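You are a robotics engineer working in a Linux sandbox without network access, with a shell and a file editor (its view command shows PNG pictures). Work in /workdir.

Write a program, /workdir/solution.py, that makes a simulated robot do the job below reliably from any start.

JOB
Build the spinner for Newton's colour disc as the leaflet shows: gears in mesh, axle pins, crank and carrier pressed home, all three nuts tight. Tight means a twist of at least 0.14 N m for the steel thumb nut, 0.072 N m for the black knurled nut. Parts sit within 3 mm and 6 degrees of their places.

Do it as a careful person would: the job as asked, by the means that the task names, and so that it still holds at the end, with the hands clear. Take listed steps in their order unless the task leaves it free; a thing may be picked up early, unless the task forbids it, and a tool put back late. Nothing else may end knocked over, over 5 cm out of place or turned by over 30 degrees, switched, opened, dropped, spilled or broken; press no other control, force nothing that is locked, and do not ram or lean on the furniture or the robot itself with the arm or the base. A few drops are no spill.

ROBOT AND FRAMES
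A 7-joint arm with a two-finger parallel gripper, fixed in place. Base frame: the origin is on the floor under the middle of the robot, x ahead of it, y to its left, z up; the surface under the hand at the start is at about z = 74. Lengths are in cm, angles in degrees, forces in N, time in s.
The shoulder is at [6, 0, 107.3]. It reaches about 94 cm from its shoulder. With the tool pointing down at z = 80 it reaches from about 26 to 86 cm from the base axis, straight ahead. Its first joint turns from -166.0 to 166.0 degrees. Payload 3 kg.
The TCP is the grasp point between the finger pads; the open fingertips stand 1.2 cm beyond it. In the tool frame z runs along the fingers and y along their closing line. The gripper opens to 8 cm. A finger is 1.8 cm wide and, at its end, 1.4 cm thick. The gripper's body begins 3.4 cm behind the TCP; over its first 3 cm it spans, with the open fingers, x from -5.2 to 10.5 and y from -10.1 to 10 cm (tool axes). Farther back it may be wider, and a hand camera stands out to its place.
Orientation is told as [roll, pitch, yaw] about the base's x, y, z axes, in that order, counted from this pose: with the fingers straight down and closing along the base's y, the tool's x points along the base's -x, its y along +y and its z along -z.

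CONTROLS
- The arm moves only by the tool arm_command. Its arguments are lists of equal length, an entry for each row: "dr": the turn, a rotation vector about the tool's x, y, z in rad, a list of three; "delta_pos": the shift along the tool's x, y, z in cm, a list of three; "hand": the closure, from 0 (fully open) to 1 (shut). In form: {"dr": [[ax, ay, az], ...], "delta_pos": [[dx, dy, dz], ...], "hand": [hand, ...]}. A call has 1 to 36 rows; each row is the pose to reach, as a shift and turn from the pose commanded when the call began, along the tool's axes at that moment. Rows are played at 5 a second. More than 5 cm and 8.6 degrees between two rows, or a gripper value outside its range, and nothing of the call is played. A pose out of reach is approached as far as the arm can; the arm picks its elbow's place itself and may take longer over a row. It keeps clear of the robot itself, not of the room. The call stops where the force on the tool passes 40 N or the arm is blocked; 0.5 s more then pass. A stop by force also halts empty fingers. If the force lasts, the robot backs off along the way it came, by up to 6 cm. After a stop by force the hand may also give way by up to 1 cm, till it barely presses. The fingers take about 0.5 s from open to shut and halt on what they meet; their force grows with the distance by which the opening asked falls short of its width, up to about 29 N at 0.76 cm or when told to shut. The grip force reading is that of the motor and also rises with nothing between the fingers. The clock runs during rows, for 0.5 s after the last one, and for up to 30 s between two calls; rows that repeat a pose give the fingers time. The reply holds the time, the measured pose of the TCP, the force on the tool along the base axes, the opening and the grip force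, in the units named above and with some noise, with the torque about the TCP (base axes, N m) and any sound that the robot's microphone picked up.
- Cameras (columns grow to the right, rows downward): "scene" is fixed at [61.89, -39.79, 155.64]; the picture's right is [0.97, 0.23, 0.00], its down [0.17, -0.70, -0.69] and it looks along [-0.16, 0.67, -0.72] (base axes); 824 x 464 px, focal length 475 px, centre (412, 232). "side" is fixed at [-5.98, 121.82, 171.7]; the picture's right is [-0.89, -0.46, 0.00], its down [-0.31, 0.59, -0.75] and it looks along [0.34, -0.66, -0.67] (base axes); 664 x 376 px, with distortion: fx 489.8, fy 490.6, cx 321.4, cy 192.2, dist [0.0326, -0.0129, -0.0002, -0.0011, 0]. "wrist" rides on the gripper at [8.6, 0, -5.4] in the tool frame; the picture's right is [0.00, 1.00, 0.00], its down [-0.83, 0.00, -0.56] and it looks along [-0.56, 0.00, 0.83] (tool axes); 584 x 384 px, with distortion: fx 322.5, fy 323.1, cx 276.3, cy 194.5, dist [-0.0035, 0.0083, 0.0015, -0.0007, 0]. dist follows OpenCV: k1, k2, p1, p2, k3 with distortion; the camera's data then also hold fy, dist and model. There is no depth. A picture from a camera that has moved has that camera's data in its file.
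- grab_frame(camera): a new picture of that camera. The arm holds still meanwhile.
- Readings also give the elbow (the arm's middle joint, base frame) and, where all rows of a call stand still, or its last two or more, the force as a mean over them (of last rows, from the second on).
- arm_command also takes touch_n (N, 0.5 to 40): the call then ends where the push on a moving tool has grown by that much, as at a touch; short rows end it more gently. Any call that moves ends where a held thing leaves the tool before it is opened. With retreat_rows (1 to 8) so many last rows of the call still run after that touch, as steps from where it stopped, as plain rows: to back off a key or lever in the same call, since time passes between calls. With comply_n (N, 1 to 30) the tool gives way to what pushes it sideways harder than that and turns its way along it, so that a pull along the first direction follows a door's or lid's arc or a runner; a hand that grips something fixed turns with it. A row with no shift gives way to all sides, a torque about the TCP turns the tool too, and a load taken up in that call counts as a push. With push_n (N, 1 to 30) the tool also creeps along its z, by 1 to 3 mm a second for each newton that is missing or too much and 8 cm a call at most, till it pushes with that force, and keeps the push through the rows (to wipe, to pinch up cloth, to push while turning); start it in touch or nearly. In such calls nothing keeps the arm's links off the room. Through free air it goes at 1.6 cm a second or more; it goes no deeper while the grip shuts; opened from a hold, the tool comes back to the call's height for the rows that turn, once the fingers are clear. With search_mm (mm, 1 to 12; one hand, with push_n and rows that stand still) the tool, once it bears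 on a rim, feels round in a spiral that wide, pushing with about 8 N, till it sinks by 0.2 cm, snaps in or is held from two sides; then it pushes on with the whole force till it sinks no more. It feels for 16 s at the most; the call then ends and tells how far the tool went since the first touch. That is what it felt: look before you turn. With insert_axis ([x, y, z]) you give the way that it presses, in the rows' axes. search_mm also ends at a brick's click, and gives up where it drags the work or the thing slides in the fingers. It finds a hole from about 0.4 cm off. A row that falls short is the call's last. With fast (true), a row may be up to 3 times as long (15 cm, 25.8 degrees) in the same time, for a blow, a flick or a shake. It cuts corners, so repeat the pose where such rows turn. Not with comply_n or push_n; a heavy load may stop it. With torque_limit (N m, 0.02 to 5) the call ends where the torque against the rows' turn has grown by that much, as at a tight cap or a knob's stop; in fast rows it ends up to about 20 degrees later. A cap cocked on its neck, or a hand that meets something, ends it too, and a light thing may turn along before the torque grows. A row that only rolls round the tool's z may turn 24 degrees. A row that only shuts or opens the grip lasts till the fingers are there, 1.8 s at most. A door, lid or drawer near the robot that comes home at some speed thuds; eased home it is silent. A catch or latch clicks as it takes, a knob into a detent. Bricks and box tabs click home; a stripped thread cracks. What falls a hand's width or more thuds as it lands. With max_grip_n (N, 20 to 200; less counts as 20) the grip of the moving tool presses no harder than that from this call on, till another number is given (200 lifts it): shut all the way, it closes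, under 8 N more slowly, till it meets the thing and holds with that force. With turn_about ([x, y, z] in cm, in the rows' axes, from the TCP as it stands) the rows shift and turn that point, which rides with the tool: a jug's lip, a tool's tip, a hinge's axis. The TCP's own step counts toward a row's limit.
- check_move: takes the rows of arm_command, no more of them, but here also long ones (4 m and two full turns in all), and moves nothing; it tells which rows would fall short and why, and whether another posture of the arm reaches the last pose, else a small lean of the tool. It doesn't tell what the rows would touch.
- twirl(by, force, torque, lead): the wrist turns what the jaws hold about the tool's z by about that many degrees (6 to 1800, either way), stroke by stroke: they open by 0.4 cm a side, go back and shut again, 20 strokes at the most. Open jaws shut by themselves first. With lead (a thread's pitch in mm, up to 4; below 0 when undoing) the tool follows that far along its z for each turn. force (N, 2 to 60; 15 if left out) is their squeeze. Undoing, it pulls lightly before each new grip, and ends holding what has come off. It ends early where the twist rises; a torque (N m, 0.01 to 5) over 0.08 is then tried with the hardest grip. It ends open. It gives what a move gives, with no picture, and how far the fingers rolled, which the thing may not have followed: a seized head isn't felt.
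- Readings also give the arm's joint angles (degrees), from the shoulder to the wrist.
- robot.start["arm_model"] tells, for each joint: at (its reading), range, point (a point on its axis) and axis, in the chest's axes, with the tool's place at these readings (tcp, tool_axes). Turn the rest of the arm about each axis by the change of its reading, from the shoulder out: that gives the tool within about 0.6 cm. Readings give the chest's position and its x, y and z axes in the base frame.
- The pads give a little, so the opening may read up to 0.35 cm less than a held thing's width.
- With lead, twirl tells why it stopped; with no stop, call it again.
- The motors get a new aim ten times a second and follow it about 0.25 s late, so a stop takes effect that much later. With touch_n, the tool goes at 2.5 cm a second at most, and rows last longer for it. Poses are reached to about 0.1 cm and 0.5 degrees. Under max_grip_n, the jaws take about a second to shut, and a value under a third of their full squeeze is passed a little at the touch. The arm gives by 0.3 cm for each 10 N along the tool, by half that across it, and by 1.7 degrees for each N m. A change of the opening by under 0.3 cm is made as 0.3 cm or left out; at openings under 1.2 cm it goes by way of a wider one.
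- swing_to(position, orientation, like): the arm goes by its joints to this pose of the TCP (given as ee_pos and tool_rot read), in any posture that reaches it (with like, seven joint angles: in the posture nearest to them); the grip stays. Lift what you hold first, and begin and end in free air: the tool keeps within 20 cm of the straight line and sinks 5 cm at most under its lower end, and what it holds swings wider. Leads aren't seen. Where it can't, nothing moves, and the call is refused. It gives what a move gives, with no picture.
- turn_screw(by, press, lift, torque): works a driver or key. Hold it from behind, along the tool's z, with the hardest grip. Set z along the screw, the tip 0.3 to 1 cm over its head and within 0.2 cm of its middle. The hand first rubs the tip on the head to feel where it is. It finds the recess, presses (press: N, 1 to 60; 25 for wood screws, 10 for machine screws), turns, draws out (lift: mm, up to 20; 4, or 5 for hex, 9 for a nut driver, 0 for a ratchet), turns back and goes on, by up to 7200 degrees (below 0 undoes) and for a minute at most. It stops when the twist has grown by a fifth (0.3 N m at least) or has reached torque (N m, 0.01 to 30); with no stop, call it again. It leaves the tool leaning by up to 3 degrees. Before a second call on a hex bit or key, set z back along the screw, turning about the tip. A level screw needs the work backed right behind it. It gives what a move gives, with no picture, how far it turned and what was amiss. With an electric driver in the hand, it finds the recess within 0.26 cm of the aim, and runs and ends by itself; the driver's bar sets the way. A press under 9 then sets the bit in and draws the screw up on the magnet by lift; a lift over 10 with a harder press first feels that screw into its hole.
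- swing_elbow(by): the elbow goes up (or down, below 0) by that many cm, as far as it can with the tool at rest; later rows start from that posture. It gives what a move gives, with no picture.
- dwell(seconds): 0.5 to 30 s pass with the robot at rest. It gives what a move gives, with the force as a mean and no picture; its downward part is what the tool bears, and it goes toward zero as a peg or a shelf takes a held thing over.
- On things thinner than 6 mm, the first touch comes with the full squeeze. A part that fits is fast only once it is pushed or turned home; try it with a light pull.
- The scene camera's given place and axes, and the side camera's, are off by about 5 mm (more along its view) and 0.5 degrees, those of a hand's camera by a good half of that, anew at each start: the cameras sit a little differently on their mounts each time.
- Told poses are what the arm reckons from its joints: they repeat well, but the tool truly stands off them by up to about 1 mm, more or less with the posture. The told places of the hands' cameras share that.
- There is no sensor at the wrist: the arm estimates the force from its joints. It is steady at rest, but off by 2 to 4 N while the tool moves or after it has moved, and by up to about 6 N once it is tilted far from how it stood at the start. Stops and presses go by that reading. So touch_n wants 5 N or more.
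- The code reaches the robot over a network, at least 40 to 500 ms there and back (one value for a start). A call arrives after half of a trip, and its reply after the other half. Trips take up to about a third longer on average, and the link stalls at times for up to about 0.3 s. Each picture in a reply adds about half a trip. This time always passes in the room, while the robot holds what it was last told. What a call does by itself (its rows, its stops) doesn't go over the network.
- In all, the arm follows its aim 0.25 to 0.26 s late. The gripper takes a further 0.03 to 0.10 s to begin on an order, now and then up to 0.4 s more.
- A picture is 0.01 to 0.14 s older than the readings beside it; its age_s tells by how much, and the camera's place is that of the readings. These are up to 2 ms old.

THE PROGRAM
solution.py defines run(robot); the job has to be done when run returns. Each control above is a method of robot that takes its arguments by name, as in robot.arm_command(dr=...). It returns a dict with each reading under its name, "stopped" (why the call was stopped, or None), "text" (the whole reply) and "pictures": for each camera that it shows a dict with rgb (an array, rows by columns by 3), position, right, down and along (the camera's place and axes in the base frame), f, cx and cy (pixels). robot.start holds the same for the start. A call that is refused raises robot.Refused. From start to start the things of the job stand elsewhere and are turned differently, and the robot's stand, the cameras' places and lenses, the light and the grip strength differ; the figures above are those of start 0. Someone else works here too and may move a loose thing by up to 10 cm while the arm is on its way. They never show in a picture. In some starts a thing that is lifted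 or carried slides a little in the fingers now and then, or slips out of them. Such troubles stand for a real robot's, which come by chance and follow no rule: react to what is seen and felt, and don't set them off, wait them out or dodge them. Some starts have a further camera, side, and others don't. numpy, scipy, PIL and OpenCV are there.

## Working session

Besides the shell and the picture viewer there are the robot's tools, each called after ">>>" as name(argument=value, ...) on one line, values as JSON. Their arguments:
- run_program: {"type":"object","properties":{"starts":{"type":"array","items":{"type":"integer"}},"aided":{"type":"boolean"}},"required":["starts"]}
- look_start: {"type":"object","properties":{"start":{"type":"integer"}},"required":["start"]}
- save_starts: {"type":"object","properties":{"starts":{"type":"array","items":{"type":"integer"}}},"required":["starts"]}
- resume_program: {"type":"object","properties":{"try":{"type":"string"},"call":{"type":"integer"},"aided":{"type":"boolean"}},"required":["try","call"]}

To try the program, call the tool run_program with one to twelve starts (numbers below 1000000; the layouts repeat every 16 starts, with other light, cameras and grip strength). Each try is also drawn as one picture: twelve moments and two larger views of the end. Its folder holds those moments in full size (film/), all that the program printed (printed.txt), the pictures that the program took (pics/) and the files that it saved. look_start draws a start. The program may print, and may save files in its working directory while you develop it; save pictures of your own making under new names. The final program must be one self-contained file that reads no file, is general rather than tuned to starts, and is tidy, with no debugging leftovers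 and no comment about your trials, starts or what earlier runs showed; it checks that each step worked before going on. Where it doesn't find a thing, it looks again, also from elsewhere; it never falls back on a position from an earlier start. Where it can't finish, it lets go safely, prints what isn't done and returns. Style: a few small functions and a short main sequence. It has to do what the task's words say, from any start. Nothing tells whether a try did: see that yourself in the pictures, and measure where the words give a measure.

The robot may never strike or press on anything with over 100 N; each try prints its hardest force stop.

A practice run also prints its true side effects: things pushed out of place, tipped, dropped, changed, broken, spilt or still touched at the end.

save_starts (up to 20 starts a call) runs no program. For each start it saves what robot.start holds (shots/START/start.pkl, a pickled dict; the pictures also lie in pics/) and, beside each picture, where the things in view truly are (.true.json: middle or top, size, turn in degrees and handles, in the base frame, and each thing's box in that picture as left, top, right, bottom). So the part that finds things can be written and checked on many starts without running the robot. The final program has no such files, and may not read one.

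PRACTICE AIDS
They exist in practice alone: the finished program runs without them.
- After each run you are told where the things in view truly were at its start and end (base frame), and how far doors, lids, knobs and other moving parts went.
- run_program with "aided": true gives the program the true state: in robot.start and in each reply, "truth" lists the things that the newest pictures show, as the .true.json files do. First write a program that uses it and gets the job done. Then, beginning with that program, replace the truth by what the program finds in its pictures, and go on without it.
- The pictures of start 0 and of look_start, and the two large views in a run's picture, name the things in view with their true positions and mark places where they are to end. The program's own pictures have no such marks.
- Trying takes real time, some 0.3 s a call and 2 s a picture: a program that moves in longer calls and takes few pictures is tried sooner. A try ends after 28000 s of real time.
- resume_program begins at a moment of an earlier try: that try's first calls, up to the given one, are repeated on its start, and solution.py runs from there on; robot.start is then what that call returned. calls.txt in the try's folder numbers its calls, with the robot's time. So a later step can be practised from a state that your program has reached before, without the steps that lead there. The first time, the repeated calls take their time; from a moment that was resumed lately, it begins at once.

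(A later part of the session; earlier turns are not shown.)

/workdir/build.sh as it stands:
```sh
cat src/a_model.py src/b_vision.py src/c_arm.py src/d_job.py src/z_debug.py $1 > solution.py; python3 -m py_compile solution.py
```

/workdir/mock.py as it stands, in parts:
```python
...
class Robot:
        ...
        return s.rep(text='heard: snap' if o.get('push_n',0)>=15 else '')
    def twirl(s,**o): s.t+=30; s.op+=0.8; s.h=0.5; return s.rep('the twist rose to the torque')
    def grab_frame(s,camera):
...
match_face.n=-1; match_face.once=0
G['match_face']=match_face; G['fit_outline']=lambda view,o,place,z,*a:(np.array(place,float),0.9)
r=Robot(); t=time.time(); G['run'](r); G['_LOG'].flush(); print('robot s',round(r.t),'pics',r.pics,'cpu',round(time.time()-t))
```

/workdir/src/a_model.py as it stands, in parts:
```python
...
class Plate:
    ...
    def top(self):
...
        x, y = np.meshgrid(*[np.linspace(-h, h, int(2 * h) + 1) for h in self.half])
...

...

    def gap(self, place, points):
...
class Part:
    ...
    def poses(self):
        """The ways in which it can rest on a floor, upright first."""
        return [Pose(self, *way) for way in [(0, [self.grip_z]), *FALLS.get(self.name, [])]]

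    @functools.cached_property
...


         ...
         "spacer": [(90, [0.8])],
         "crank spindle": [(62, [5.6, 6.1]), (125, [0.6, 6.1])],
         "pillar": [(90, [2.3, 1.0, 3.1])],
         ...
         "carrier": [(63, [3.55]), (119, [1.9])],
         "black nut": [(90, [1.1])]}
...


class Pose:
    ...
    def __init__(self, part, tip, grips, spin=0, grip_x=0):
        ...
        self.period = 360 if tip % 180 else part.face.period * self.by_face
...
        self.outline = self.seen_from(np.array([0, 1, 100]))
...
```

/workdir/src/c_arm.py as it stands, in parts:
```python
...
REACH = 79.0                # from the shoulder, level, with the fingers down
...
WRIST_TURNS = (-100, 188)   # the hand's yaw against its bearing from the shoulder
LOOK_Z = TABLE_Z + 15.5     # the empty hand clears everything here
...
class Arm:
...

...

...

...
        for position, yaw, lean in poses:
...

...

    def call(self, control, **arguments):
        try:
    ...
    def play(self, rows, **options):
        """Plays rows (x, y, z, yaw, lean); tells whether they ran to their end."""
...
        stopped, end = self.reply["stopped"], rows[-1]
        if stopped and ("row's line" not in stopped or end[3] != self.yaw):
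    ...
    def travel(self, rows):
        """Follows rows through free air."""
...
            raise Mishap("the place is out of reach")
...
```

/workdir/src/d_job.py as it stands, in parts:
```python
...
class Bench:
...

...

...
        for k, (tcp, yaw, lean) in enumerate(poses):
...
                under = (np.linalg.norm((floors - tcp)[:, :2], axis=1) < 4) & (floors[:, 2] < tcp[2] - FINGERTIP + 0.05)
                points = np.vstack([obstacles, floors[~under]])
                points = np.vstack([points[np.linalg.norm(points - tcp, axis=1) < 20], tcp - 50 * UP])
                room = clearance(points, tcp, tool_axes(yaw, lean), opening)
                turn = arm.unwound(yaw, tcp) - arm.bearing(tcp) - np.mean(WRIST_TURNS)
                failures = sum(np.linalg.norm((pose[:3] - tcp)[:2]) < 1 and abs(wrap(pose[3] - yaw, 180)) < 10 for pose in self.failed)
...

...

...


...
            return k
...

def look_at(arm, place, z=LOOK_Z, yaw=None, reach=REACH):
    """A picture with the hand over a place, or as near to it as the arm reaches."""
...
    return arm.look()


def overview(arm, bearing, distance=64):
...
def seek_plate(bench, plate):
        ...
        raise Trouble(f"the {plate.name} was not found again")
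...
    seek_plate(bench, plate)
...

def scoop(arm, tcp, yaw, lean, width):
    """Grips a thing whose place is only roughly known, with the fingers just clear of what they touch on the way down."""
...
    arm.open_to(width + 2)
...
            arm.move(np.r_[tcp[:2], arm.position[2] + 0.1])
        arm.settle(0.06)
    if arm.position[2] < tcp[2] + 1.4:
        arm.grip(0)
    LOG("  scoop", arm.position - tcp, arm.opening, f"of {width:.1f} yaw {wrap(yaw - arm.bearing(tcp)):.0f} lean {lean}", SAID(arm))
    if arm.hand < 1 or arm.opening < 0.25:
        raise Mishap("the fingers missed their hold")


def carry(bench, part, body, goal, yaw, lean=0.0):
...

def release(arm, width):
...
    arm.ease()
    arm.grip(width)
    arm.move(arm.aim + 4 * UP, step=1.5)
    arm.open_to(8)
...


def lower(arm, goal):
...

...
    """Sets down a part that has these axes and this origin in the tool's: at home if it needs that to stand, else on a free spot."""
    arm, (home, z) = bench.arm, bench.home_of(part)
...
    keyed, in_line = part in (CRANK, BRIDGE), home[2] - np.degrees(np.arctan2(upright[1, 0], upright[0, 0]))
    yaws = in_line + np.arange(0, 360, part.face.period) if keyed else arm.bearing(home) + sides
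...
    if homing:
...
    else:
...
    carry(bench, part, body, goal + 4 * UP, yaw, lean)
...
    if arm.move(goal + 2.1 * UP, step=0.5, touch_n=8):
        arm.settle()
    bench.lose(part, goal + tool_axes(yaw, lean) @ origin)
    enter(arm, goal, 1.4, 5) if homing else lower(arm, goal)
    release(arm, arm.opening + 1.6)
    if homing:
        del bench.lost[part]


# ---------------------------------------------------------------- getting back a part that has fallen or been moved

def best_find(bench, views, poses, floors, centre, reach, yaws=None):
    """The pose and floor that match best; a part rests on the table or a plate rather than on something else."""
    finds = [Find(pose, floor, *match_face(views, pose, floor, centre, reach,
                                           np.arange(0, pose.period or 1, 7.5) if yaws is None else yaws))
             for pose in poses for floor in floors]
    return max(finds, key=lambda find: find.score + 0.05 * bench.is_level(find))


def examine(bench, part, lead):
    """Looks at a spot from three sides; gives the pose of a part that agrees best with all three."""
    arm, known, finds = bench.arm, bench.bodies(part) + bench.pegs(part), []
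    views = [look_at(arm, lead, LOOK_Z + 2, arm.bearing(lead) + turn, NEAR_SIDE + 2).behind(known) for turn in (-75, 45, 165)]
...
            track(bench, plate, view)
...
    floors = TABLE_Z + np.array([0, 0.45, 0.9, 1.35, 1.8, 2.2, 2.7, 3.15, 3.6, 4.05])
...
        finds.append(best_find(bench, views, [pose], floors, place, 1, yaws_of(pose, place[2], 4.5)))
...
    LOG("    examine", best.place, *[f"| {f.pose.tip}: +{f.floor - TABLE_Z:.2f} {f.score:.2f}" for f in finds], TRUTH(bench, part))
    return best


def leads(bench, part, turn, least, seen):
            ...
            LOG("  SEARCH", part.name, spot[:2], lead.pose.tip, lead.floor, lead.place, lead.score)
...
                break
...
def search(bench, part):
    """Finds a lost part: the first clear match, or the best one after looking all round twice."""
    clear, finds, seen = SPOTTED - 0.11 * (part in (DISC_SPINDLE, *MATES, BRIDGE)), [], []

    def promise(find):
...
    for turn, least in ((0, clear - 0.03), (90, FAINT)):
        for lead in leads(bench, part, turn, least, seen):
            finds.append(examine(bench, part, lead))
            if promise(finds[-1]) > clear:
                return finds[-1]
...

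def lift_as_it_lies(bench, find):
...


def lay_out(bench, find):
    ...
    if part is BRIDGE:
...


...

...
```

View /workdir/v/m.png

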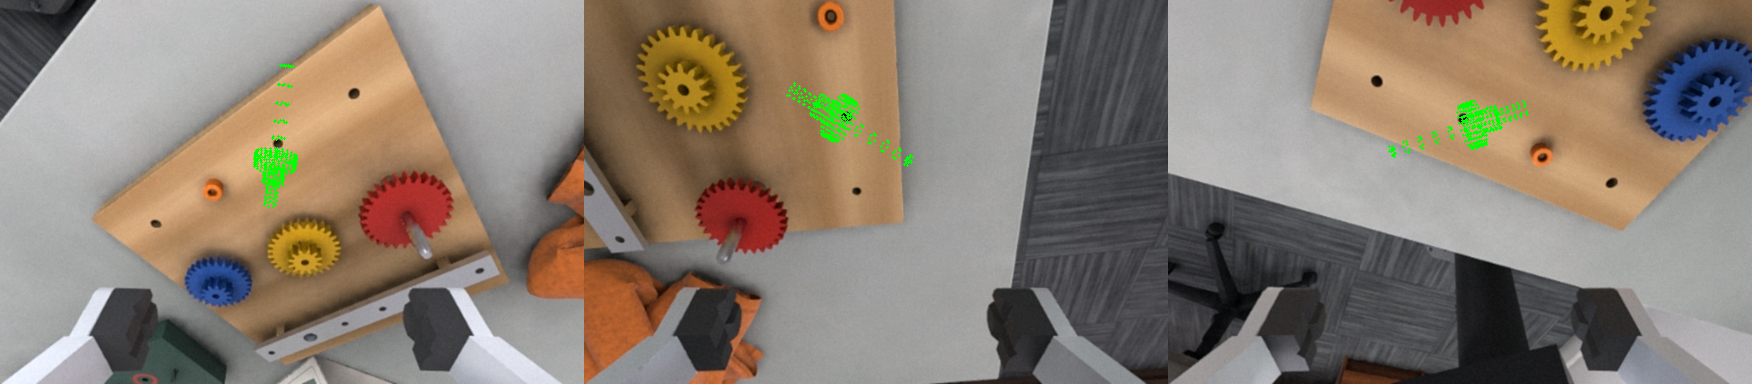

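```bash
cd /workdir
cat > e7.py <<'EOF'
from ed import *
# ---- model
sub('a_model',
'''        return [Pose(self, *way) for way in [(0, [self.grip_z]), *FALLS.get(self.name, [])]]
''','''        return [Pose(self, *way) for way in [(0, [self.grip_z]), *FALLS.get(self.name, [])]]

    @functools.cached_property
    def leaning(self):
        """The ways in which it can rest with one end on an edge."""
        return [Pose(self, tip, FALLS[self.name][0][1]) for tip in LEANS.get(self.name, [])]
''',
'''(125, [5.6, 6.1])],''','''(125, [0.6, 6.1])],''',
'''         "black nut": [(90, [1.1])]}
''','''         "black nut": [(90, [1.1])]}
LEANS = {"axle pin": [55, 75, 115, 133], "disc spindle": [62, 80, 120], "crank spindle": [42, 85, 105], "pillar": [45, 67]}
''',
'''        self.blur = 0.28 * (part in (BLUE_GEAR, YELLOW_GEAR))''','''        self.blur = 0.28 * (part in MATES)''',
'''        """Points all over its top."""
        x, y = np.meshgrid(*[np.linspace(-h, h, int(2 * h) + 1) for h in self.half])
        return np.c_[x.ravel(), y.ravel(), 0 * x.ravel()]
''','''        """Points all over its top and along its edge."""
        x, y = np.meshgrid(*[np.linspace(-h, h, int(2 * h) + 1) for h in self.half])
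        return np.vstack([np.c_[x.ravel(), y.ravel(), 0 * x.ravel()], box(*self.half, 0)[:, :3]])

    def margin(self, place, points):
        """How far inside the edge of the plate at a place the outermost of some points (x, y) is."""
        return (self.half - abs(turned(points - place[:2], -place[2]))).min()
''')
# ---- arm
sub('c_arm',
'''WRIST_TURNS = (-100, 188)''','''WRIST = 22.0                # behind the TCP
WRIST_TURNS = (-100, 188)''',
'''    def call(self, control, **arguments):''','''    def within(self, place, reach):
        """The spot (x, y) nearest to a place that is within a reach of the shoulder."""
        return self.shoulder[:2] + np.clip(self.distance(place), 36, reach) * heading(self.bearing(place))[:2]

    def spans(self, position, yaw, lean):
        return self.distance(position - WRIST * tool_axes(yaw, lean)[:, 2]) < REACH + 1.2

    def reaches(self, poses):
        """Whether the joints allow these poses, one after another, and the ways into them."""
        rows = [self.pose]
        for position, yaw, lean in poses:
            rows += self.rows_to(rows[-1], position + 6 * UP - 5 * tool_axes(yaw, lean)[:, 2], yaw, lean)[::-4][::-1]
            rows += self.rows_to(rows[-1], position)[-1:]
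        return not any(lean for *_, lean in poses) or "every row is in reach" in self.robot.check_move(**self.command(rows[1:]))["text"]

    def command(self, rows):
        return {"dr": [Rotation.from_matrix(self.aim_axes.T @ tool_axes(*row[3:])).as_rotvec().tolist() for row in rows],
                "delta_pos": [((row[:3] - self.aim) @ self.aim_axes).tolist() for row in rows],
                "hand": [self.hand] * len(rows)}

    def call(self, control, **arguments):''',
'''        self.call(self.robot.arm_command,
                  dr=[Rotation.from_matrix(self.aim_axes.T @ tool_axes(*row[3:])).as_rotvec().tolist() for row in rows],
                  delta_pos=[((row[:3] - self.aim) @ self.aim_axes).tolist() for row in rows],
                  hand=[self.hand] * len(rows), **options)
''','''        self.call(self.robot.arm_command, **self.command(rows), **options)
''',
'''        if self.distance(rows[-1]) > REACH + 1.2:''','''        if not self.spans(rows[-1][:3], *rows[-1][3:]):''')
# ---- job
s=open('src/d_job.py').read()
a=s.index('    def rooms(self'); b=s.index('def look_at(')
s=s[:a]+'''    def merits(self, poses, opening, part=None, more=()):
        """How good these poses (TCP, yaw, lean) are for gripping a part: room for the hand, little turning, and no failure there.

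        A merit above 0 means that the hand touches nothing but the floor under its fingers, and none of some more points."""
        arm, merits = self.arm, np.full(len(poses), -np.inf)
        obstacles = np.vstack([self.obstacles(part), *more])
        tops, table = np.vstack([at(self.places[plate], plate.top, plate.z) for plate in PLATES]), GEAR_BOARD.top
        for k, (tcp, yaw, lean) in enumerate(poses):
            if arm.turns_to(yaw, tcp) and arm.spans(tcp, yaw, lean):
                floors = np.vstack([tops, table + [*tcp[:2], TABLE_Z]])
                under = (np.linalg.norm((floors - tcp)[:, :2], axis=1) < 4) & (floors[:, 2] < tcp[2] - FINGERTIP + 0.05)
                points = np.vstack([obstacles, floors[~under]])
                points = np.vstack([points[np.linalg.norm(points - tcp, axis=1) < 20], tcp - 50 * UP])
                room = clearance(points, tcp, tool_axes(yaw, lean), opening)
                turn = arm.unwound(yaw, tcp) - arm.bearing(tcp) - np.mean(WRIST_TURNS)
                failures = sum(np.linalg.norm((pose[:3] - tcp)[:2]) < 1 and abs(wrap(pose[3] - yaw, 180)) < 10 for pose in self.failed)
                merits[k] = 40 * min(room, 0.5) + 4 * min(room, 1.3) - abs(turn) / 100 - 12 * failures
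        return merits

    def best_yaw(self, tcp, yaws, opening, part=None):
        poses = [(tcp, yaw, 0) for yaw in yaws]
        return yaws[best_in_reach(self.arm, self.merits(poses, opening, part), poses)]

    def free_places(self, pose, turns):
        """The places on the plates, turned so against their bearing, at which a part keeps farthest from other things and from edges."""
        others, body, finds = KDTree(self.obstacles(pose.part)[:, :2]), pose.laid(pose.part.body)[::3], []
        for plate, x, y, turn in itertools.product(PLATES, range(-10, 11, 2), range(-10, 11, 2), turns):
            spot = self.spot(plate, x, y)[:2]
            yaw = self.arm.bearing(spot) + turn
            place = np.r_[spot - turned(body.mean(0), yaw)[:2], yaw]
            points = at(place, body)[:, :2]
            room = min(others.query(points)[0].min(), plate.margin(self.places[plate], points), 5)
            finds.append(Find(pose, plate.z, place, room - max(abs(self.arm.distance(spot) - NEAR_SIDE + 6) - 5, 0) / 3))
        return sorted(finds, key=lambda find: -find.score)[:20 * len(turns)]


def best_in_reach(arm, merits, *stages):
    """The number of the choice with the greatest merit whose poses, one from each stage, the arm can take."""
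    for k in np.argsort(-merits)[:40]:
        if merits[k] > -np.inf and arm.reaches([poses[k] for poses in stages]):
            return k
    raise Mishap("the place is out of reach")


'''+s[b:]
open('src/d_job.py','w').write(s)
func('d_job','look_at','''
def look_at(arm, place, z=LOOK_Z, yaw=None, reach=REACH):
    """A picture with the hand over a place, or as near to it as the arm reaches."""
    arm.hop(np.r_[arm.within(place, reach), z], arm.bearing(place) if yaw is None else yaw, 0)
    return arm.look()
''')
func('d_job','scoop','''
def scoop(arm, tcp, yaw, lean, width):
    """Grips a thing whose place is only roughly known, with the fingers just clear of what they touch on the way down."""
    behind = tcp + 1.5 * UP - 5 * tool_axes(yaw, lean)[:, 2]
    arm.open_to(width + 2)
    arm.hop(np.r_[behind[:2], LOOK_Z], yaw, lean)
    if all(arm.move(point, step=0.5, touch_n=9) for point in (behind, tcp + 1.5 * UP)):
        if not arm.move(tcp, step=0.25, touch_n=6):
            arm.move(np.r_[tcp[:2], arm.position[2] + 0.1])
        arm.settle(0.06)
    if arm.position[2] < tcp[2] + 1.4:
        arm.grip(0)
    LOG("  scoop", arm.position - tcp, arm.opening, f"of {width:.1f} yaw {wrap(yaw - arm.bearing(tcp)):.0f} lean {lean}", SAID(arm))
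    if arm.hand < 1 or arm.opening < 0.25:
        raise Mishap("the fingers missed their hold")
''')
func('d_job','release','''
def release(arm, width):
    """Opens the fingers, draws them up and sets the hand upright."""
    arm.ease()
    arm.grip(width)
    arm.move(arm.aim + 4 * UP, step=1.5)
    arm.open_to(8)
    clear = np.r_[arm.within(arm.aim, REACH + 1), np.clip(arm.aim[2] + 5, LOOK_Z, CARRY_Z + 3)]
    arm.travel(arm.rows_to(arm.pose, clear, lean=0, step=3))
''')
func('d_job','set_down','''
def set_down(bench, part, axes, origin, lean=0):
    """Sets down a part that has these axes and this origin in the tool's: at home if it needs that to stand, else on a free spot."""
    arm, (home, z) = bench.arm, bench.home_of(part)
    body, upright, sides = part.body @ axes.T + origin, tool_axes(0, lean) @ axes, np.arange(-60, 61, 15)
    keyed, in_line = part in (CRANK, BRIDGE), home[2] - np.degrees(np.arctan2(upright[1, 0], upright[0, 0]))
    yaws = in_line + np.arange(0, 360, part.face.period) if keyed else arm.bearing(home) + sides
    homing = (part.bottom < 0 or keyed and not lean) and upright[2, 2] > 0.995 and any(arm.turns_to(yaw, home) for yaw in yaws)
    if homing:
        poses, costs = [(np.r_[home[:2], z] - tool_axes(yaw, lean) @ origin, yaw, lean) for yaw in yaws], 0
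    else:
        choices = list(itertools.product(bench.free_places(part.poses[0], [0]), sides, (0, 5, 10, 15) if lean else [0]))
        poses = [(np.r_[spot.place[:2], spot.floor + max(1.6, -min(body @ tool_axes(0, lean + less)[2]))], spot.place[2] + side, lean + less)
                 for spot, side, less in choices]
        costs = np.array([less / 4 - 2 * spot.score for spot, _, less in choices])
    goal, yaw, lean = poses[best_in_reach(arm, bench.merits(poses, arm.opening + 1.2, part) - costs, poses)]
    carry(bench, part, body, goal + 4 * UP, yaw, lean)
    LOG("  set down", homing, goal, f"yaw {wrap(yaw - arm.bearing(goal)):.0f} lean {lean}", arm.opening, bench.merits([(goal, yaw, lean)], arm.opening + 1.2, part))
    if arm.move(goal + 2.1 * UP, step=0.5, touch_n=8):
        arm.settle()
    bench.lose(part, goal + tool_axes(yaw, lean) @ origin)
    enter(arm, goal, 1.4, 5) if homing else lower(arm, goal)
    release(arm, arm.opening + 1.6)
    if homing:
        del bench.lost[part]
''')
sub('d_job','''    set_down(bench, bench.hold.part, *bench.hold.frame, [0])''','''    set_down(bench, bench.hold.part, *bench.hold.frame)''',
'''            set_down(bench, hold.part, *hold.frame, [0])''','''            set_down(bench, hold.part, *hold.frame)''',
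'''            if lead.score < least or arm.distance(lead.place) > REACH + 2:''','''            if lead.score < least or arm.distance(lead.place) > REACH + 7:''',
'''        return find.score - 0.04 * sum(np.linalg.norm((place - find.place)[:2]) < 2 for place in bench.tried)''',
'''        tries = sum(np.linalg.norm((place - find.place)[:2]) < 2 for place in bench.tried)
        return find.score - 0.04 * tries - 0.002 * max(np.linalg.norm((bench.lost[part] - find.place)[:2]) - 10, 0)''')
func('d_job','examine','''
def examine(bench, part, lead):
    """Looks at a spot from three sides; gives the pose of a part that agrees best with all three."""
    arm, known, finds = bench.arm, bench.bodies(part) + bench.pegs(part), []
    views = [look_at(arm, lead, LOOK_Z + 2, arm.bearing(lead) + turn, NEAR_SIDE + 2).behind(known) for turn in (-75, 45, 165)]
    for plate, view in itertools.product(PLATES, views):
        if plate.gap(bench.places[plate], lead[:2]) < 6:
            track(bench, plate, view)
    near_edge = min(abs(plate.margin(bench.places[plate], lead[:2])) for plate in PLATES) < 8
    floors = TABLE_Z + np.array([0, 0.45, 0.9, 1.35, 1.8, 2.2, 2.7, 3.15, 3.6, 4.05])
    for pose in part.poses + part.leaning * bool(near_edge):
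        place = best_find(bench, views, [pose], floors[[0, 3, 5, 7] if pose in part.poses else [0, 5]], lead, 4).place
        finds.append(best_find(bench, views, [pose], floors, place, 1, yaws_of(pose, place[2], 4.5)))
    best = max(finds, key=lambda find: find.score + 0.05 * (bench.is_level(find) and find.pose in part.poses))
    LOG("    examine", best.place, *[f"| {f.pose.tip}: +{f.floor - TABLE_Z:.2f} {f.score:.2f}" for f in finds], TRUTH(bench, part))
    return best
''')
func('d_job','lift_as_it_lies','''
def lift_as_it_lies(bench, find):
    """Grips a part wherever there is room, across or end to end; taken askew, it turns into line. Gives how it lies then."""
    arm, pose, part, body = bench.arm, find.pose, find.pose.part, find.pose.laid(find.pose.part.body)
    askew = (0, 15, -15, 30, -30) if pose.period == 360 else range(0, 180, 180 if pose.period > 30 else 15)
    holds = [(point, turn, pose.width) for point in pose.laid(pose.grips) for turn in askew]
    if abs(pose.tip - 90) < 10 and np.ptp(body[:, 0]) < 7 and part is not CRANK:
        holds.append((pose.laid(np.array([0, 0, (part.bottom + part.top) / 2])), 90, np.ptp(body[:, 0])))
    grips, widths, costs = [], [], []
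    for (point, turn, width), flip, lean, shift in itertools.product(holds, (0, 180), (0, 20, -20), (0, 0.35, -0.35, 0.7, -0.7)):
        yaw = find.place[2] + turn + flip
        x, y, z = at(find.place, point, find.floor) + shift * heading(yaw)
        grips.append((np.r_[x, y, max(z, find.floor + FINGERTIP + 0.1)], yaw, lean))
        widths.append(width)
        costs.append(min(abs(turn) / 4, 9) * (pose.period > 30) + abs(lean) / 4 + 16 * shift ** 2)
    merits, own = np.zeros(len(grips)), [find.point(part.body)] * (part is CRANK_SPINDLE)
    for width in set(widths):
        some = np.flatnonzero(np.equal(widths, width))
        merits[some] = bench.merits([grips[k] for k in some], min(width + 2, 8), part, own)
    best = best_in_reach(arm, merits - costs, grips)
    tcp, yaw, lean = grips[best]
    LOG("  lift", f"merit {merits[best]:.0f} cost {costs[best]:.0f} turn {wrap(yaw - find.place[2], 180):.0f}")
    scoop(arm, tcp - 0.5 * UP * (pose.tip > 0 and tcp[2] < find.floor + 1.5), yaw, lean, widths[best])
    turn = wrap(yaw - find.place[2], 90) * (pose.period == 360)
    return Find(pose, find.floor, np.r_[tcp[:2] + turned(find.place[:2] - tcp[:2], turn), find.place[2] + turn], find.score)
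''')
func('d_job','lay_out','''
def lay_out(bench, find):
    """Moves a part as it lies to a free spot, turned so that the leaning hand can come at it; the bridge goes on its blocks."""
    arm, pose, part = bench.arm, find.pose, find.pose.part
    find = lift_as_it_lies(bench, find)
    body, offset = (find.point(part.body) - arm.position) @ arm.axes, arm.position - [*find.place[:2], find.floor]
    if part is BRIDGE:
        options = [Find(pose, BOARD_Z + part.bottom, bench.home_of(part)[0] + [0, 0, flip], 0) for flip in (0, 180)]
    else:
        options = bench.free_places(pose, np.arange(100, 181, 20))
    turns = [option.place[2] - find.place[2] for option in options]
    lays = [(turned(offset, turn) + [*option.place[:2], option.floor], arm.yaw + turn, arm.lean) for option, turn in zip(options, turns)]
    stages = [lays, [leaned_grip(option) for option in options]] if pose.tip else [lays]
    merits = sum(bench.merits(poses, arm.opening + 2, part) for poses in stages) + [4 * option.score for option in options]
    best = best_in_reach(arm, merits, *stages)
    goal, yaw, lean = lays[best]
    carry(bench, part, body, goal + 3 * UP, yaw, lean)
    LOG("  lay", goal, wrap(options[best].place[2] - arm.bearing(goal)), arm.opening, f"merit {merits[best]:.0f} margin {options[best].score:.1f}")
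    bench.lose(part, options[best].place)
    lower(arm, goal - 1.5 * UP)
    if part in (BRIDGE, DISC):
        press(arm, 8)
    release(arm, arm.opening + 1.6)
''')
func('d_job','stand_up','''
def way_up(bench, find, least):
    """A fallen part as the leaning hand would take it from the robot's side; None if that has not got some merit."""
    arm, pose, bearing = bench.arm, find.pose, bench.arm.bearing(find.place)
    ways = [Find(pose, find.floor, np.r_[find.place[:2], yaw], 0) for yaw in ([find.place[2]] if pose.period else bearing + np.arange(100, 181, 20))]
    merits = bench.merits([leaned_grip(way) for way in ways], pose.width + 2, pose.part)
    way = ways[merits.argmax()]
    LOG("  way up", merits.max(), wrap(way.place[2] - bearing), bench.is_level(find))
    if pose in pose.part.poses[1:] and merits.max() > least and abs(wrap(way.place[2] - bearing)) > 70 and arm.reaches([leaned_grip(way)]):
        return way
    return None


def stand_up(bench, find):
    """Takes a fallen part with the hand leaning, leans the hand over the other way and sets the part down."""
    arm, pose, part = bench.arm, find.pose, find.pose.part
    tcp, yaw, lean = leaned_grip(find)
    scoop(arm, tcp, yaw, lean, pose.width)
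    origin = (find.point(np.zeros(3)) - arm.position) @ tool_axes(yaw, lean)
    origin[1] = bench.aside - pose.axes[1] @ pose.grips[-1]
    set_down(bench, part, tool_axes(0, lean).T @ pose.axes, origin, max(lean - pose.tip, -60))
''')
func('d_job','stands_free','''
def stands_free(bench, find):
    """Whether a part stands level and within reach, with room for the usual grip."""
    part = find.pose.part
    tcp = grip_point(part, find.place, find.floor - part.bottom, True)
    merits = bench.merits([(tcp, yaw, 0) for yaw in grip_yaws(part, find.place[2])], part.width + 1.2, part)
    return not find.pose.tip and bench.is_level(find) and merits.max() > 4 and bench.arm.distance(tcp) < REACH


def fell_home(bench, part):
    """Whether a part that was lost near its place on the board has dropped back there."""
    home, z = bench.home_of(part)
    if np.linalg.norm((bench.lost[part] - home)[:2]) > 15:
        return False
    view = look_at(bench.arm, home, LOOK_Z, bench.arm.bearing(home) + 44)
    track(bench, part.board, view)
    score = find_face(view, part.face, z, bench.home_of(part)[0], part.play)[1]
    LOG("  at home?", score)
    return score > FOUND
''')
func('d_job','recover','''
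def recover(bench, part):
    """Finds a lost part and leaves it standing at a known place."""
    if fell_home(bench, part):
        del bench.lost[part]
        return
    find, just_laid = search(bench, part), False
    bench.tried.append(find.place)
    for _ in range(8):
        home, z = bench.home_of(part)
        at_home = np.linalg.norm((find.place - home)[:2]) < part.play + 0.15 and abs(find.floor - part.bottom - z) < 0.7
        if at_home and not find.pose.tip or stands_free(bench, find):
            del bench.lost[part]
            if not at_home:
                bench.strays[part] = (find.place, find.floor - part.bottom)
            return
        way = way_up(bench, find, 0 if just_laid else 14) if just_laid or bench.is_level(find) else None
        stand_up(bench, way) if way else lay_out(bench, find)
        if part not in bench.lost:
            return
        find, just_laid = find_again(bench, part), not way
    raise Mishap(f"the {part.name} does not stay upright")
''')
EOF
python3 e7.py && grep -n "best_pose\|free_spots\|\.rooms" src/*.py; sed -n 1,5p src/z_debug.py >/dev/null; sh build.sh x8.py
```

```text
(no output)
```

```bash
cd /workdir && cat > t23.py <<'EOF'
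from cases import *
from multiprocessing import Pool
import time
cv2.setNumThreads(1)
CS=[('021_start64',50,0,51,200,(33.1,44.3)),('021_start67',248,6,249,275,(36,39.7)),('019_start36',187,6,202,216,(35.4,48.3)),('019_start35',221,6,221,232,(25.4,65.6))]
JOBS=[]
for c in CS:
    run,call,k,a,b,true=c; bench,part,wide,close=load((run,call,k,a,b,0,0))
    order=sorted(range(len(close)),key=lambda i:np.linalg.norm(close[i][0][2][:2]-true))
    JOBS+=[(c,i) for i in (order[:2]+order[-3:] if k==0 else order[:1])]
def one(job):
    (run,call,k,a,b,true),i=job; bench,part,wide,close=load((run,call,k,a,b,0,0)); H=bench.bodies(part)+bench.pegs(part)
    tri=close[i]; lead=tri[0][2]; views=[v.behind(H) for _,v,_ in tri]; floors=TABLE_Z+np.array([0,0.45,0.9,1.35,1.8,2.2,2.7,3.15,3.6,4.05]); out=[]; t=time.time()
    for pose in part.poses+part.leaning:
        place=best_find(bench,views,[pose],floors[[0,3,5,7] if pose in part.poses else [0,5]],lead,4).place
        f=best_find(bench,views,[pose],floors,place,1,yaws_of(pose,place[2],4.5)); out.append(f"{pose.tip}: +{f.floor-74:.2f} {f.score:.2f}")
    return f"{run} d={np.linalg.norm(lead[:2]-true):.0f} "+" | ".join(out)+f" {time.time()-t:.0f}s"
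if __name__=='__main__':
    for r in Pool(2).imap(one,JOBS): print(r,flush=True)
EOF
python3 t23.py; grep -h examine runs/019_start36/log.txt runs/019_start35/log.txt runs/021_start68/log.txt | grep "62:" | head -4 | cut -c1-140
```

```text
021_start64 d=0 0: +1.80 0.15 | 96: +0.00 0.20 | 55: +0.00 0.23 | 75: +0.00 0.21 | 115: +0.90 0.26 | 133: +0.00 0.45 105s
021_start64 d=1 0: +0.00 0.11 | 96: +1.35 0.21 | 55: +0.00 0.24 | 75: +0.00 0.22 | 115: +0.90 0.28 | 133: +0.00 0.45 103s
021_start64 d=28 0: +0.00 0.15 | 96: +0.00 0.19 | 55: +0.00 0.15 | 75: +0.00 0.22 | 115: +0.00 0.20 | 133: +0.00 0.18 105s
021_start64 d=29 0: +0.00 0.03 | 96: +0.00 0.17 | 55: +0.00 0.16 | 75: +0.00 0.18 | 115: +0.00 0.19 | 133: +0.00 0.17 95s
021_start64 d=30 0: +2.70 0.05 | 96: +0.00 0.18 | 55: +0.00 0.15 | 75: +0.00 0.18 | 115: +0.00 0.19 | 133: +0.00 0.19 99s
021_start67 d=0 0: +0.00 0.02 | 62: +0.00 0.12 | 125: +0.00 0.20 | 42: +0.00 0.08 | 85: +0.00 0.07 | 105: +0.00 0.15 183s
019_start36 d=1 0: +0.00 0.08 | 62: +0.00 0.34 | 125: +0.00 0.25 | 42: +0.00 0.22 | 85: +0.00 0.21 | 105: +0.00 0.19 163s
019_start35 d=3 0: +2.20 0.10 | 62: +2.20 0.35 | 125: +2.20 0.26 | 42: +0.45 0.32 | 85: +2.20 0.19 | 105: +2.20 0.12 157s
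    examine | 0: [33.68 47.54  9.  ] +2.70 0.04 | 62: [ 36.5   47.87 340.5 ] +0.00 0.43  TRUE [34.2, 48.7, 76.5] tilt 61
    examine | 0: [10.78 58.83  3.  ] +0.00 0.06 | 62: [ 10.61  58.42 184.5 ] +2.20 0.41  TRUE [13.0, 58.6, 78.7] tilt 62
    examine | 0: [26.05 65.65  7.5 ] +2.20 0.09 | 62: [26.53 65.71 10.5 ] +2.20 0.40  TRUE [24.2, 65.4, 78.7] tilt 61
    examine | 0: [12.11 62.88  0.  ] +0.00 0.06 | 62: [ 12.1   62.64 183.  ] +2.20 0.48  TRUE [14.6, 62.8, 78.7] tilt 61
```

```bash
cd /workdir && cat > e8.py <<'EOF'
from ed import *
sub('a_model','''        self.blur = 0.28 * (part in MATES)''','''        self.blur = 0.28 * (part in (BLUE_GEAR, YELLOW_GEAR))
        self.full = 0.74 if part in (DISC_SPINDLE, *MATES, BRIDGE) else 1.0     # teeth and long edges never match in full''')
sub('b_vision','''    step = min(max(pixel, half / 170), 0.15)''','''    step = min(max(pixel, half / 170, reach / 35), 0.15)''')
func('d_job','best_find','''
def best_find(bench, views, poses, floors, centre, reach, yaws=None):
    """The pose and floor that match best; a part rests on the table or a plate rather than on something else."""
    finds = []
    for pose, floor in itertools.product(poses, floors):
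        place, score = match_face(views, pose, floor, centre, reach, np.arange(0, pose.period or 1, 7.5) if yaws is None else yaws)
        finds.append(Find(pose, floor, place, score / pose.full))
    return max(finds, key=lambda find: find.score + 0.05 * bench.is_level(find))
''')
sub('d_job','''    clear, finds, seen = SPOTTED - 0.11 * (part in (DISC_SPINDLE, *MATES, BRIDGE)), [], []
''','''    finds, seen = [], []
''','''((0, clear - 0.03), (90, FAINT))''','''((0, SPOTTED - 0.03), (90, FAINT))''','''promise(finds[-1]) > clear:''','''promise(finds[-1]) > SPOTTED:''',
'''        stand_up(bench, way) if way else lay_out(bench, find)
''','''        if way:
            stand_up(bench, way)
        else:
            lay_out(bench, find)
''')
func('c_arm','reaches','''
    def reaches(self, poses):
        """Whether the joints allow these poses, one after another, and the ways into them."""
        if not any(lean for *_, lean in poses):
            return True
        rows = [self.pose]
        for position, yaw, lean in poses:
            rows += self.rows_to(rows[-1], position + 6 * UP - 5 * tool_axes(yaw, lean)[:, 2], yaw, lean)[::-4][::-1]
            rows += self.rows_to(rows[-1], position)[-1:]
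        return "every row is in reach" in self.robot.check_move(**self.command(rows[1:]))["text"]
''','    ')
EOF
python3 e8.py; python3 t23.py
cat > x9.py <<'EOF'

def run(robot):
    arm = Arm(robot)
    b = arm.bearing(arm.aim)
    def P(d, z, db=0): return np.r_[arm.shoulder[:2] + d * heading(b + db)[:2], z]
    for start in (185, -95):
        arm.hop(P(60, 92), b + start, 0)
        for poses in ([(P(62, 80), b - 60, -50)], [(P(62, 80, -40), b - 100, -50)], [(P(62, 78), b + 180, 20), (P(62, 78), b - 90, 45)], [(P(62, 78, 40), b + 220, 45)], [(P(62, 78), b - 90, 20), (P(62, 78), b + 180, 45)]):
            try: LOG(start, poses, arm.reaches(poses))
            except robot.Refused as e: LOG(start, poses, "REFUSED", e)
EOF
sh build.sh x9.py
```

```text
021_start64 d=0 0: +0.00 0.08 | 96: +0.00 0.20 | 55: +0.00 0.23 | 75: +0.00 0.21 | 115: +0.90 0.26 | 133: +0.00 0.45 60s
021_start64 d=1 0: +0.00 0.11 | 96: +1.35 0.21 | 55: +0.00 0.22 | 75: +0.00 0.23 | 115: +0.90 0.29 | 133: +0.00 0.45 64s
021_start64 d=28 0: +0.00 0.15 | 96: +0.00 0.19 | 55: +0.00 0.15 | 75: +0.00 0.23 | 115: +0.00 0.20 | 133: +0.00 0.17 67s
021_start64 d=29 0: +2.20 0.05 | 96: +0.00 0.17 | 55: +0.00 0.13 | 75: +0.00 0.17 | 115: +0.00 0.20 | 133: +0.00 0.12 65s
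021_start64 d=30 0: +2.70 0.05 | 96: +0.00 0.18 | 55: +0.00 0.13 | 75: +0.00 0.19 | 115: +0.00 0.19 | 133: +0.00 0.18 63s
021_start67 d=0 0: +0.00 0.07 | 62: +0.00 0.19 | 125: +0.00 0.37 | 42: +0.00 0.16 | 85: +0.00 0.11 | 105: +0.00 0.23 122s
019_start36 d=1 0: +0.00 0.07 | 62: +0.00 0.50 | 125: +0.00 0.27 | 42: +0.00 0.26 | 85: +0.00 0.31 | 105: +0.00 0.19 111s
019_start35 d=3 0: +0.45 0.13 | 62: +2.20 0.47 | 125: +2.20 0.28 | 42: +0.45 0.38 | 85: +2.20 0.28 | 105: +2.20 0.13 109s
```

>>> run_program(starts=[0])

```text
start 0: the program ran to its end; ended at 19 s after 14 calls; force stops 0; side effects: none; picture: runs/023_start0/film.png
truly, at the start (base frame, cm): spinner base middle [54.6, 34.7, 78.6], turned 38.0 degrees; pillar middle [66.0, 16.7, 78.5], turned -148.0 degrees; flanged bush middle [72.4, 6.6, 76.9], turned -148.0 degrees; pillar middle [69.2, 11.6, 78.5], turned -148.0 degrees; flanged bush middle [75.6, 1.5, 76.9], turned -148.0 degrees; orange spacer middle [24.5, 51.1, 76.7], turned -137.0 degrees; crank spindle middle [22.5, 64.3, 79.1], turned -47.0 degrees; disc spindle middle [26.9, 42.3, 78.7], turned -32.0 degrees; blue double gear middle [34.1, 51.9, 77.9], turned -47.0 degrees; yellow double gear middle [29.0, 58.8, 77.9], turned -47.0 degrees; bridge bar middle [36.7, 65.9, 77.5], turned -47.0 degrees; colour disc middle [83.1, 10.3, 77.8], turned -148.0 degrees; axle pin middle [16.3, 59.9, 78.0], turned -137.0 degrees; steel thumb nut middle [60.5, 13.2, 76.9], turned -148.0 degrees; axle pin middle [20.4, 55.5, 78.0], turned -137.0 degrees; steel thumb nut middle [63.7, 8.1, 76.9], turned -148.0 degrees
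truly, at the end (base frame, cm): spinner base middle [54.6, 34.7, 78.6], turned 38.0 degrees; pillar middle [66.0, 16.7, 78.5], turned -148.0 degrees; flanged bush middle [72.4, 6.6, 76.9], turned -148.0 degrees; pillar middle [69.2, 11.6, 78.5], turned -148.0 degrees; flanged bush middle [75.6, 1.5, 76.9], turned -148.0 degrees; orange spacer middle [24.5, 51.1, 76.7], turned -137.0 degrees; crank spindle middle [22.5, 64.3, 79.1], turned -47.0 degrees; disc spindle middle [26.9, 42.3, 78.7], turned -32.0 degrees; blue double gear middle [34.1, 51.9, 77.9], turned -47.0 degrees; yellow double gear middle [29.0, 58.8, 77.9], turned -47.0 degrees; bridge bar middle [36.7, 65.9, 77.5], turned -47.0 degrees; colour disc middle [83.1, 10.3, 77.8], turned -148.0 degrees; axle pin middle [16.3, 59.9, 78.0], turned -137.0 degrees; steel thumb nut middle [60.5, 13.2, 76.9], turned -148.0 degrees; axle pin middle [20.4, 55.5, 78.0], turned -137.0 degrees; steel thumb nut middle [63.7, 8.1, 76.9], turned -148.0 degrees
```

```bash
cd /workdir && cut -c1-300 runs/023_start0/log.txt
```

```text
185 [(array([30.44, 56.96, 80.  ]), np.float64(6.782795545714478), -50)] False
185 [(array([61.35, 27.92, 80.  ]), np.float64(-33.21720445428552), -50)] False
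185 [(array([30.44, 56.96, 78.  ]), np.float64(246.78279554571446), 20), (array([30.44, 56.96, 78.  ]), np.float64(-23.217204454285522), 45)] False
185 [(array([-11.9 ,  59.34,  78.  ]), np.float64(286.78279554571446), 45)] True
185 [(array([30.44, 56.96, 78.  ]), np.float64(-23.217204454285522), 20), (array([30.44, 56.96, 78.  ]), np.float64(246.78279554571446), 45)] False
-95 [(array([30.44, 56.96, 80.  ]), np.float64(6.782795545714478), -50)] True
-95 [(array([61.35, 27.92, 80.  ]), np.float64(-33.21720445428552), -50)] True
-95 [(array([30.44, 56.96, 78.  ]), np.float64(246.78279554571446), 20), (array([30.44, 56.96, 78.  ]), np.float64(-23.217204454285522), 45)] False
-95 [(array([-11.9 ,  59.34,  78.  ]), np.float64(286.78279554571446), 45)] False
-95 [(array([30.44, 56.96, 78.  ]), np.float64(-23.217204454285522), 20), (array([30.44, 56.96, 78.  ]), np.float64(246.78279554571446), 45)] False
```

```bash
cd /workdir && cat > x9.py <<'EOF'

def run(robot):
    arm = Arm(robot)
    b = arm.bearing(arm.aim)
    def P(d, z, db=0): return np.r_[arm.shoulder[:2] + d * heading(b + db)[:2], z]
    for start in (185, -95):
        arm.hop(P(60, 92), b + start, 0)
        for poses in ([(P(62, 80), b - 60, -50)], [(P(62, 80), b - 60, 0)], [(P(62, 78), b + 180, 20), (P(62, 78), b - 90, 45)], [(P(62, 78, 40), b + 220, 45)]):
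            rows = [arm.pose]
            for position, yaw, lean in poses:
                rows += arm.rows_to(rows[-1], position + 6 * UP - 5 * tool_axes(yaw, lean)[:, 2], yaw, lean)[::-4][::-1]
                rows += arm.rows_to(rows[-1], position)[-1:]
            c = arm.command(rows[1:])
            for mode in (0, 1):
                if mode:
                    last = np.zeros(3)
                    for k, r in enumerate(np.array(c["dr"])):
                        last = min((r, r * (1 - 2 * np.pi / max(np.linalg.norm(r), 1e-6))), key=lambda v: np.linalg.norm(v - last)); c["dr"][k] = last.tolist()
                try: LOG(start, mode, len(rows), robot.check_move(**c)["text"][:150])
                except robot.Refused as e: LOG(start, mode, "REFUSED", e)
EOF
sh build.sh x9.py
```

```text
(no output)
```

>>> run_program(starts=[0])

```text
start 0: the program ran to its end; ended at 20 s after 20 calls; force stops 0; side effects: none; picture: runs/024_start0/film.png
truly, at the start (base frame, cm): spinner base middle [54.6, 34.7, 78.6], turned 38.0 degrees; pillar middle [66.0, 16.7, 78.5], turned -148.0 degrees; flanged bush middle [72.4, 6.6, 76.9], turned -148.0 degrees; pillar middle [69.2, 11.6, 78.5], turned -148.0 degrees; flanged bush middle [75.6, 1.5, 76.9], turned -148.0 degrees; orange spacer middle [24.5, 51.1, 76.7], turned -137.0 degrees; crank spindle middle [22.5, 64.3, 79.1], turned -47.0 degrees; disc spindle middle [26.9, 42.3, 78.7], turned -32.0 degrees; blue double gear middle [34.1, 51.9, 77.9], turned -47.0 degrees; yellow double gear middle [29.0, 58.8, 77.9], turned -47.0 degrees; bridge bar middle [36.7, 65.9, 77.5], turned -47.0 degrees; colour disc middle [83.1, 10.3, 77.8], turned -148.0 degrees; axle pin middle [16.3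, 59.9, 78.0], turned -137.0 degrees; steel thumb nut middle [60.5, 13.2, 76.9], turned -148.0 degrees; axle pin middle [20.4, 55.5, 78.0], turned -137.0 degrees; steel thumb nut middle [63.7, 8.1, 76.9], turned -148.0 degrees
truly, at the end (base frame, cm): spinner base middle [54.6, 34.7, 78.6], turned 38.0 degrees; pillar middle [66.0, 16.7, 78.5], turned -148.0 degrees; flanged bush middle [72.4, 6.6, 76.9], turned -148.0 degrees; pillar middle [69.2, 11.6, 78.5], turned -148.0 degrees; flanged bush middle [75.6, 1.5, 76.9], turned -148.0 degrees; orange spacer middle [24.5, 51.1, 76.7], turned -137.0 degrees; crank spindle middle [22.5, 64.3, 79.1], turned -47.0 degrees; disc spindle middle [26.9, 42.3, 78.7], turned -32.0 degrees; blue double gear middle [34.1, 51.9, 77.9], turned -47.0 degrees; yellow double gear middle [29.0, 58.8, 77.9], turned -47.0 degrees; bridge bar middle [36.7, 65.9, 77.5], turned -47.0 degrees; colour disc middle [83.1, 10.3, 77.8], turned -148.0 degrees; axle pin middle [16.3, 59.9, 78.0], turned -137.0 degrees; steel thumb nut middle [60.5, 13.2, 76.9], turned -148.0 degrees; axle pin middle [20.4, 55.5, 78.0], turned -137.0 degrees; steel thumb nut middle [63.7, 8.1, 76.9], turned -148.0 degrees
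```

```bash
cd /workdir && cut -c1-300 runs/024_start0/log.txt
```

```text
185 0 11 would fall short: row 7, 8, 9, 10 (row 7: joint 7 at its end (1 is at the shoulder); short by 0.1 cm and 85.0 degrees; another posture of the arm reac
185 1 11 would fall short: row 9, 10 (row 9: joint 5, 6 at its end (1 is at the shoulder); short by 0.3 cm and 11.0 degrees; another posture of the arm reaches
185 0 11 would fall short: row 7, 8, 9, 10 (row 7: joint 7 at its end (1 is at the shoulder); short by 0.2 cm and 109.0 degrees; another posture of the arm rea
185 1 11 every row is in reach
185 0 14 would fall short: row 9, 10, 11, 12, 13 (row 9: joint 2, 7 at its end (1 is at the shoulder); short by 0.4 cm and 116.0 degrees; another posture of th
185 1 14 every row is in reach
185 0 5 every row is in reach
185 1 5 every row is in reach
-95 0 5 every row is in reach
-95 1 5 every row is in reach
-95 0 4 every row is in reach
-95 1 4 every row is in reach
-95 0 23 would fall short: row 7, 8, 9, 10, 11, 12, 13, 14, 15, 16 (row 7: the arm would meet the robot's body; short by 0.1 cm and 112.0 degrees; another post
-95 1 23 every row is in reach
-95 0 13 would fall short: row 7, 8, 9, 10, 11, 12 (row 7: the arm would meet the robot's body; short by 1.6 cm and 138.0 degrees; no clear posture reaches the
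-95 1 13 every row is in reach
```

```bash
cd /workdir && cat > e9.py <<'EOF'
from ed import *
func('c_arm','command','''
    def command(self, rows):
        """The arguments for a call that plays these rows; the turns are counted on past half a turn."""
        turns = [np.zeros(3)]
        for row in rows:
            turn = Rotation.from_matrix(self.aim_axes.T @ tool_axes(*row[3:])).as_rotvec()
            turns.append(turn * (1 - 2 * np.pi / np.linalg.norm(turn)) if np.linalg.norm(turn - turns[-1]) > np.pi else turn)
        return {"dr": np.array(turns[1:]).tolist(), "hand": [self.hand] * len(rows),
                "delta_pos": [((row[:3] - self.aim) @ self.aim_axes).tolist() for row in rows]}
''','    ')
EOF
python3 e9.py
python3 - <<'EOF'
s=open('/workdir/mock.py').read()
if 'check_move' not in s:
    s=s.replace("    def twirl(s","    def check_move(s,dr,delta_pos,hand):\n        assert 1<=len(dr)<=36; return {'text':'every row is in reach'}\n    def twirl(s")
    s=s.replace("G['match_face']=match_face;","G['fell_home']=lambda b,p,f=G['fell_home']:f(b,p) and False\nG['match_face']=match_face;")
open('/workdir/mock.py','w').write(s)
s=open('/workdir/x8.py').read()
s=s.replace("round(float(rng.random()), 2) for k in range(18) if k >= first and rng.random() < 0.45}","round(float(rng.random() ** 1.5), 2) for k in range(18) if k >= first and rng.random() < (0.25 if k in (4, 5, 9, 16) else 0.5)}")
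s=s.replace('> 4200','> 5000')
open('/workdir/x8.py','w').write(s)
EOF
sh build.sh x8.py; (python3 mock.py 12; cp /tmp/mock/log.txt /tmp/mock12.txt; grep -E "MISHAP|NOT DONE|Error|END|way up|lay |set down|lift " /tmp/mock/log.txt | cut -c1-150 | head -50)
```

```text
robot s 1624 pics 151 cpu 52
  way up 8.91 113.99 True
  lift merit 24 cost 0 turn 0
  lay [56.57 41.64 77.55] 97.24 0.75 merit 11 margin 1.1
  way up 21.88 141.54 True
  set down True [31.28 55.14 82.14] yaw 46 lean -55 0.75 [25.18]
  MISHAP the arm was stopped on its way: dropped on purpose [68.05 31.17 82.6 ] 0.0 #203 t=375.2 
  way up -45.58 153.32 True
  lift merit -7 cost 0 turn 0
  lay [26.64 68.59 77.05] 140.15 1.55 merit 22 margin 2.9
  way up 23.83 106.73 True
  set down False [26.38 68.4  79.43] yaw -15 lean -40 1.55 [24.61]
  MISHAP the arm was stopped on its way: dropped on purpose [68.68 25.07 82.02] 0.0 #338 t=642.8 
  way up 0.74 158.19 True
  lift merit 22 cost 4 turn 15
  lay [24.23 63.52 77.05] 159.89 1.95 merit 30 margin 5.0
  way up 22.6 105.99 True
  set down False [23.41 65.54 77.8 ] yaw -15 lean -35 1.95 [24.27]
  MISHAP the arm was stopped on its way: dropped on purpose [61.77 25.37 81.75] 0.0 #431 t=885.4 
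  way up -102.19 155.53 True
  lift merit -7 cost 0 turn 0
  lay [23.21 65.25 77.05] 159.9 2.15 merit 27 margin 5.0
  way up 22.27 104.76 True
  set down False [23.4  65.51 77.8 ] yaw -15 lean -35 2.15 [24.]
  MISHAP the arm was stopped on its way: dropped on purpose [72.04 31.69 81.75] 0.0 #550 t=1174.3 
  MISHAP the arm was stopped on its way: dropped on purpose [58.29 48.88 91.45] 0.0 #588 t=1245.3 
  way up -92.2 136.92 True
  lift merit -71 cost 11 turn -90
  lay [25.15 66.22 77.05] 100.1 1.35 merit 26 margin 4.9
  way up 22.46 105.74 True
  set down False [23.41 65.53 77.8 ] yaw -15 lean -35 2.55 [23.36]
END [] #788 t=1623.6 
```

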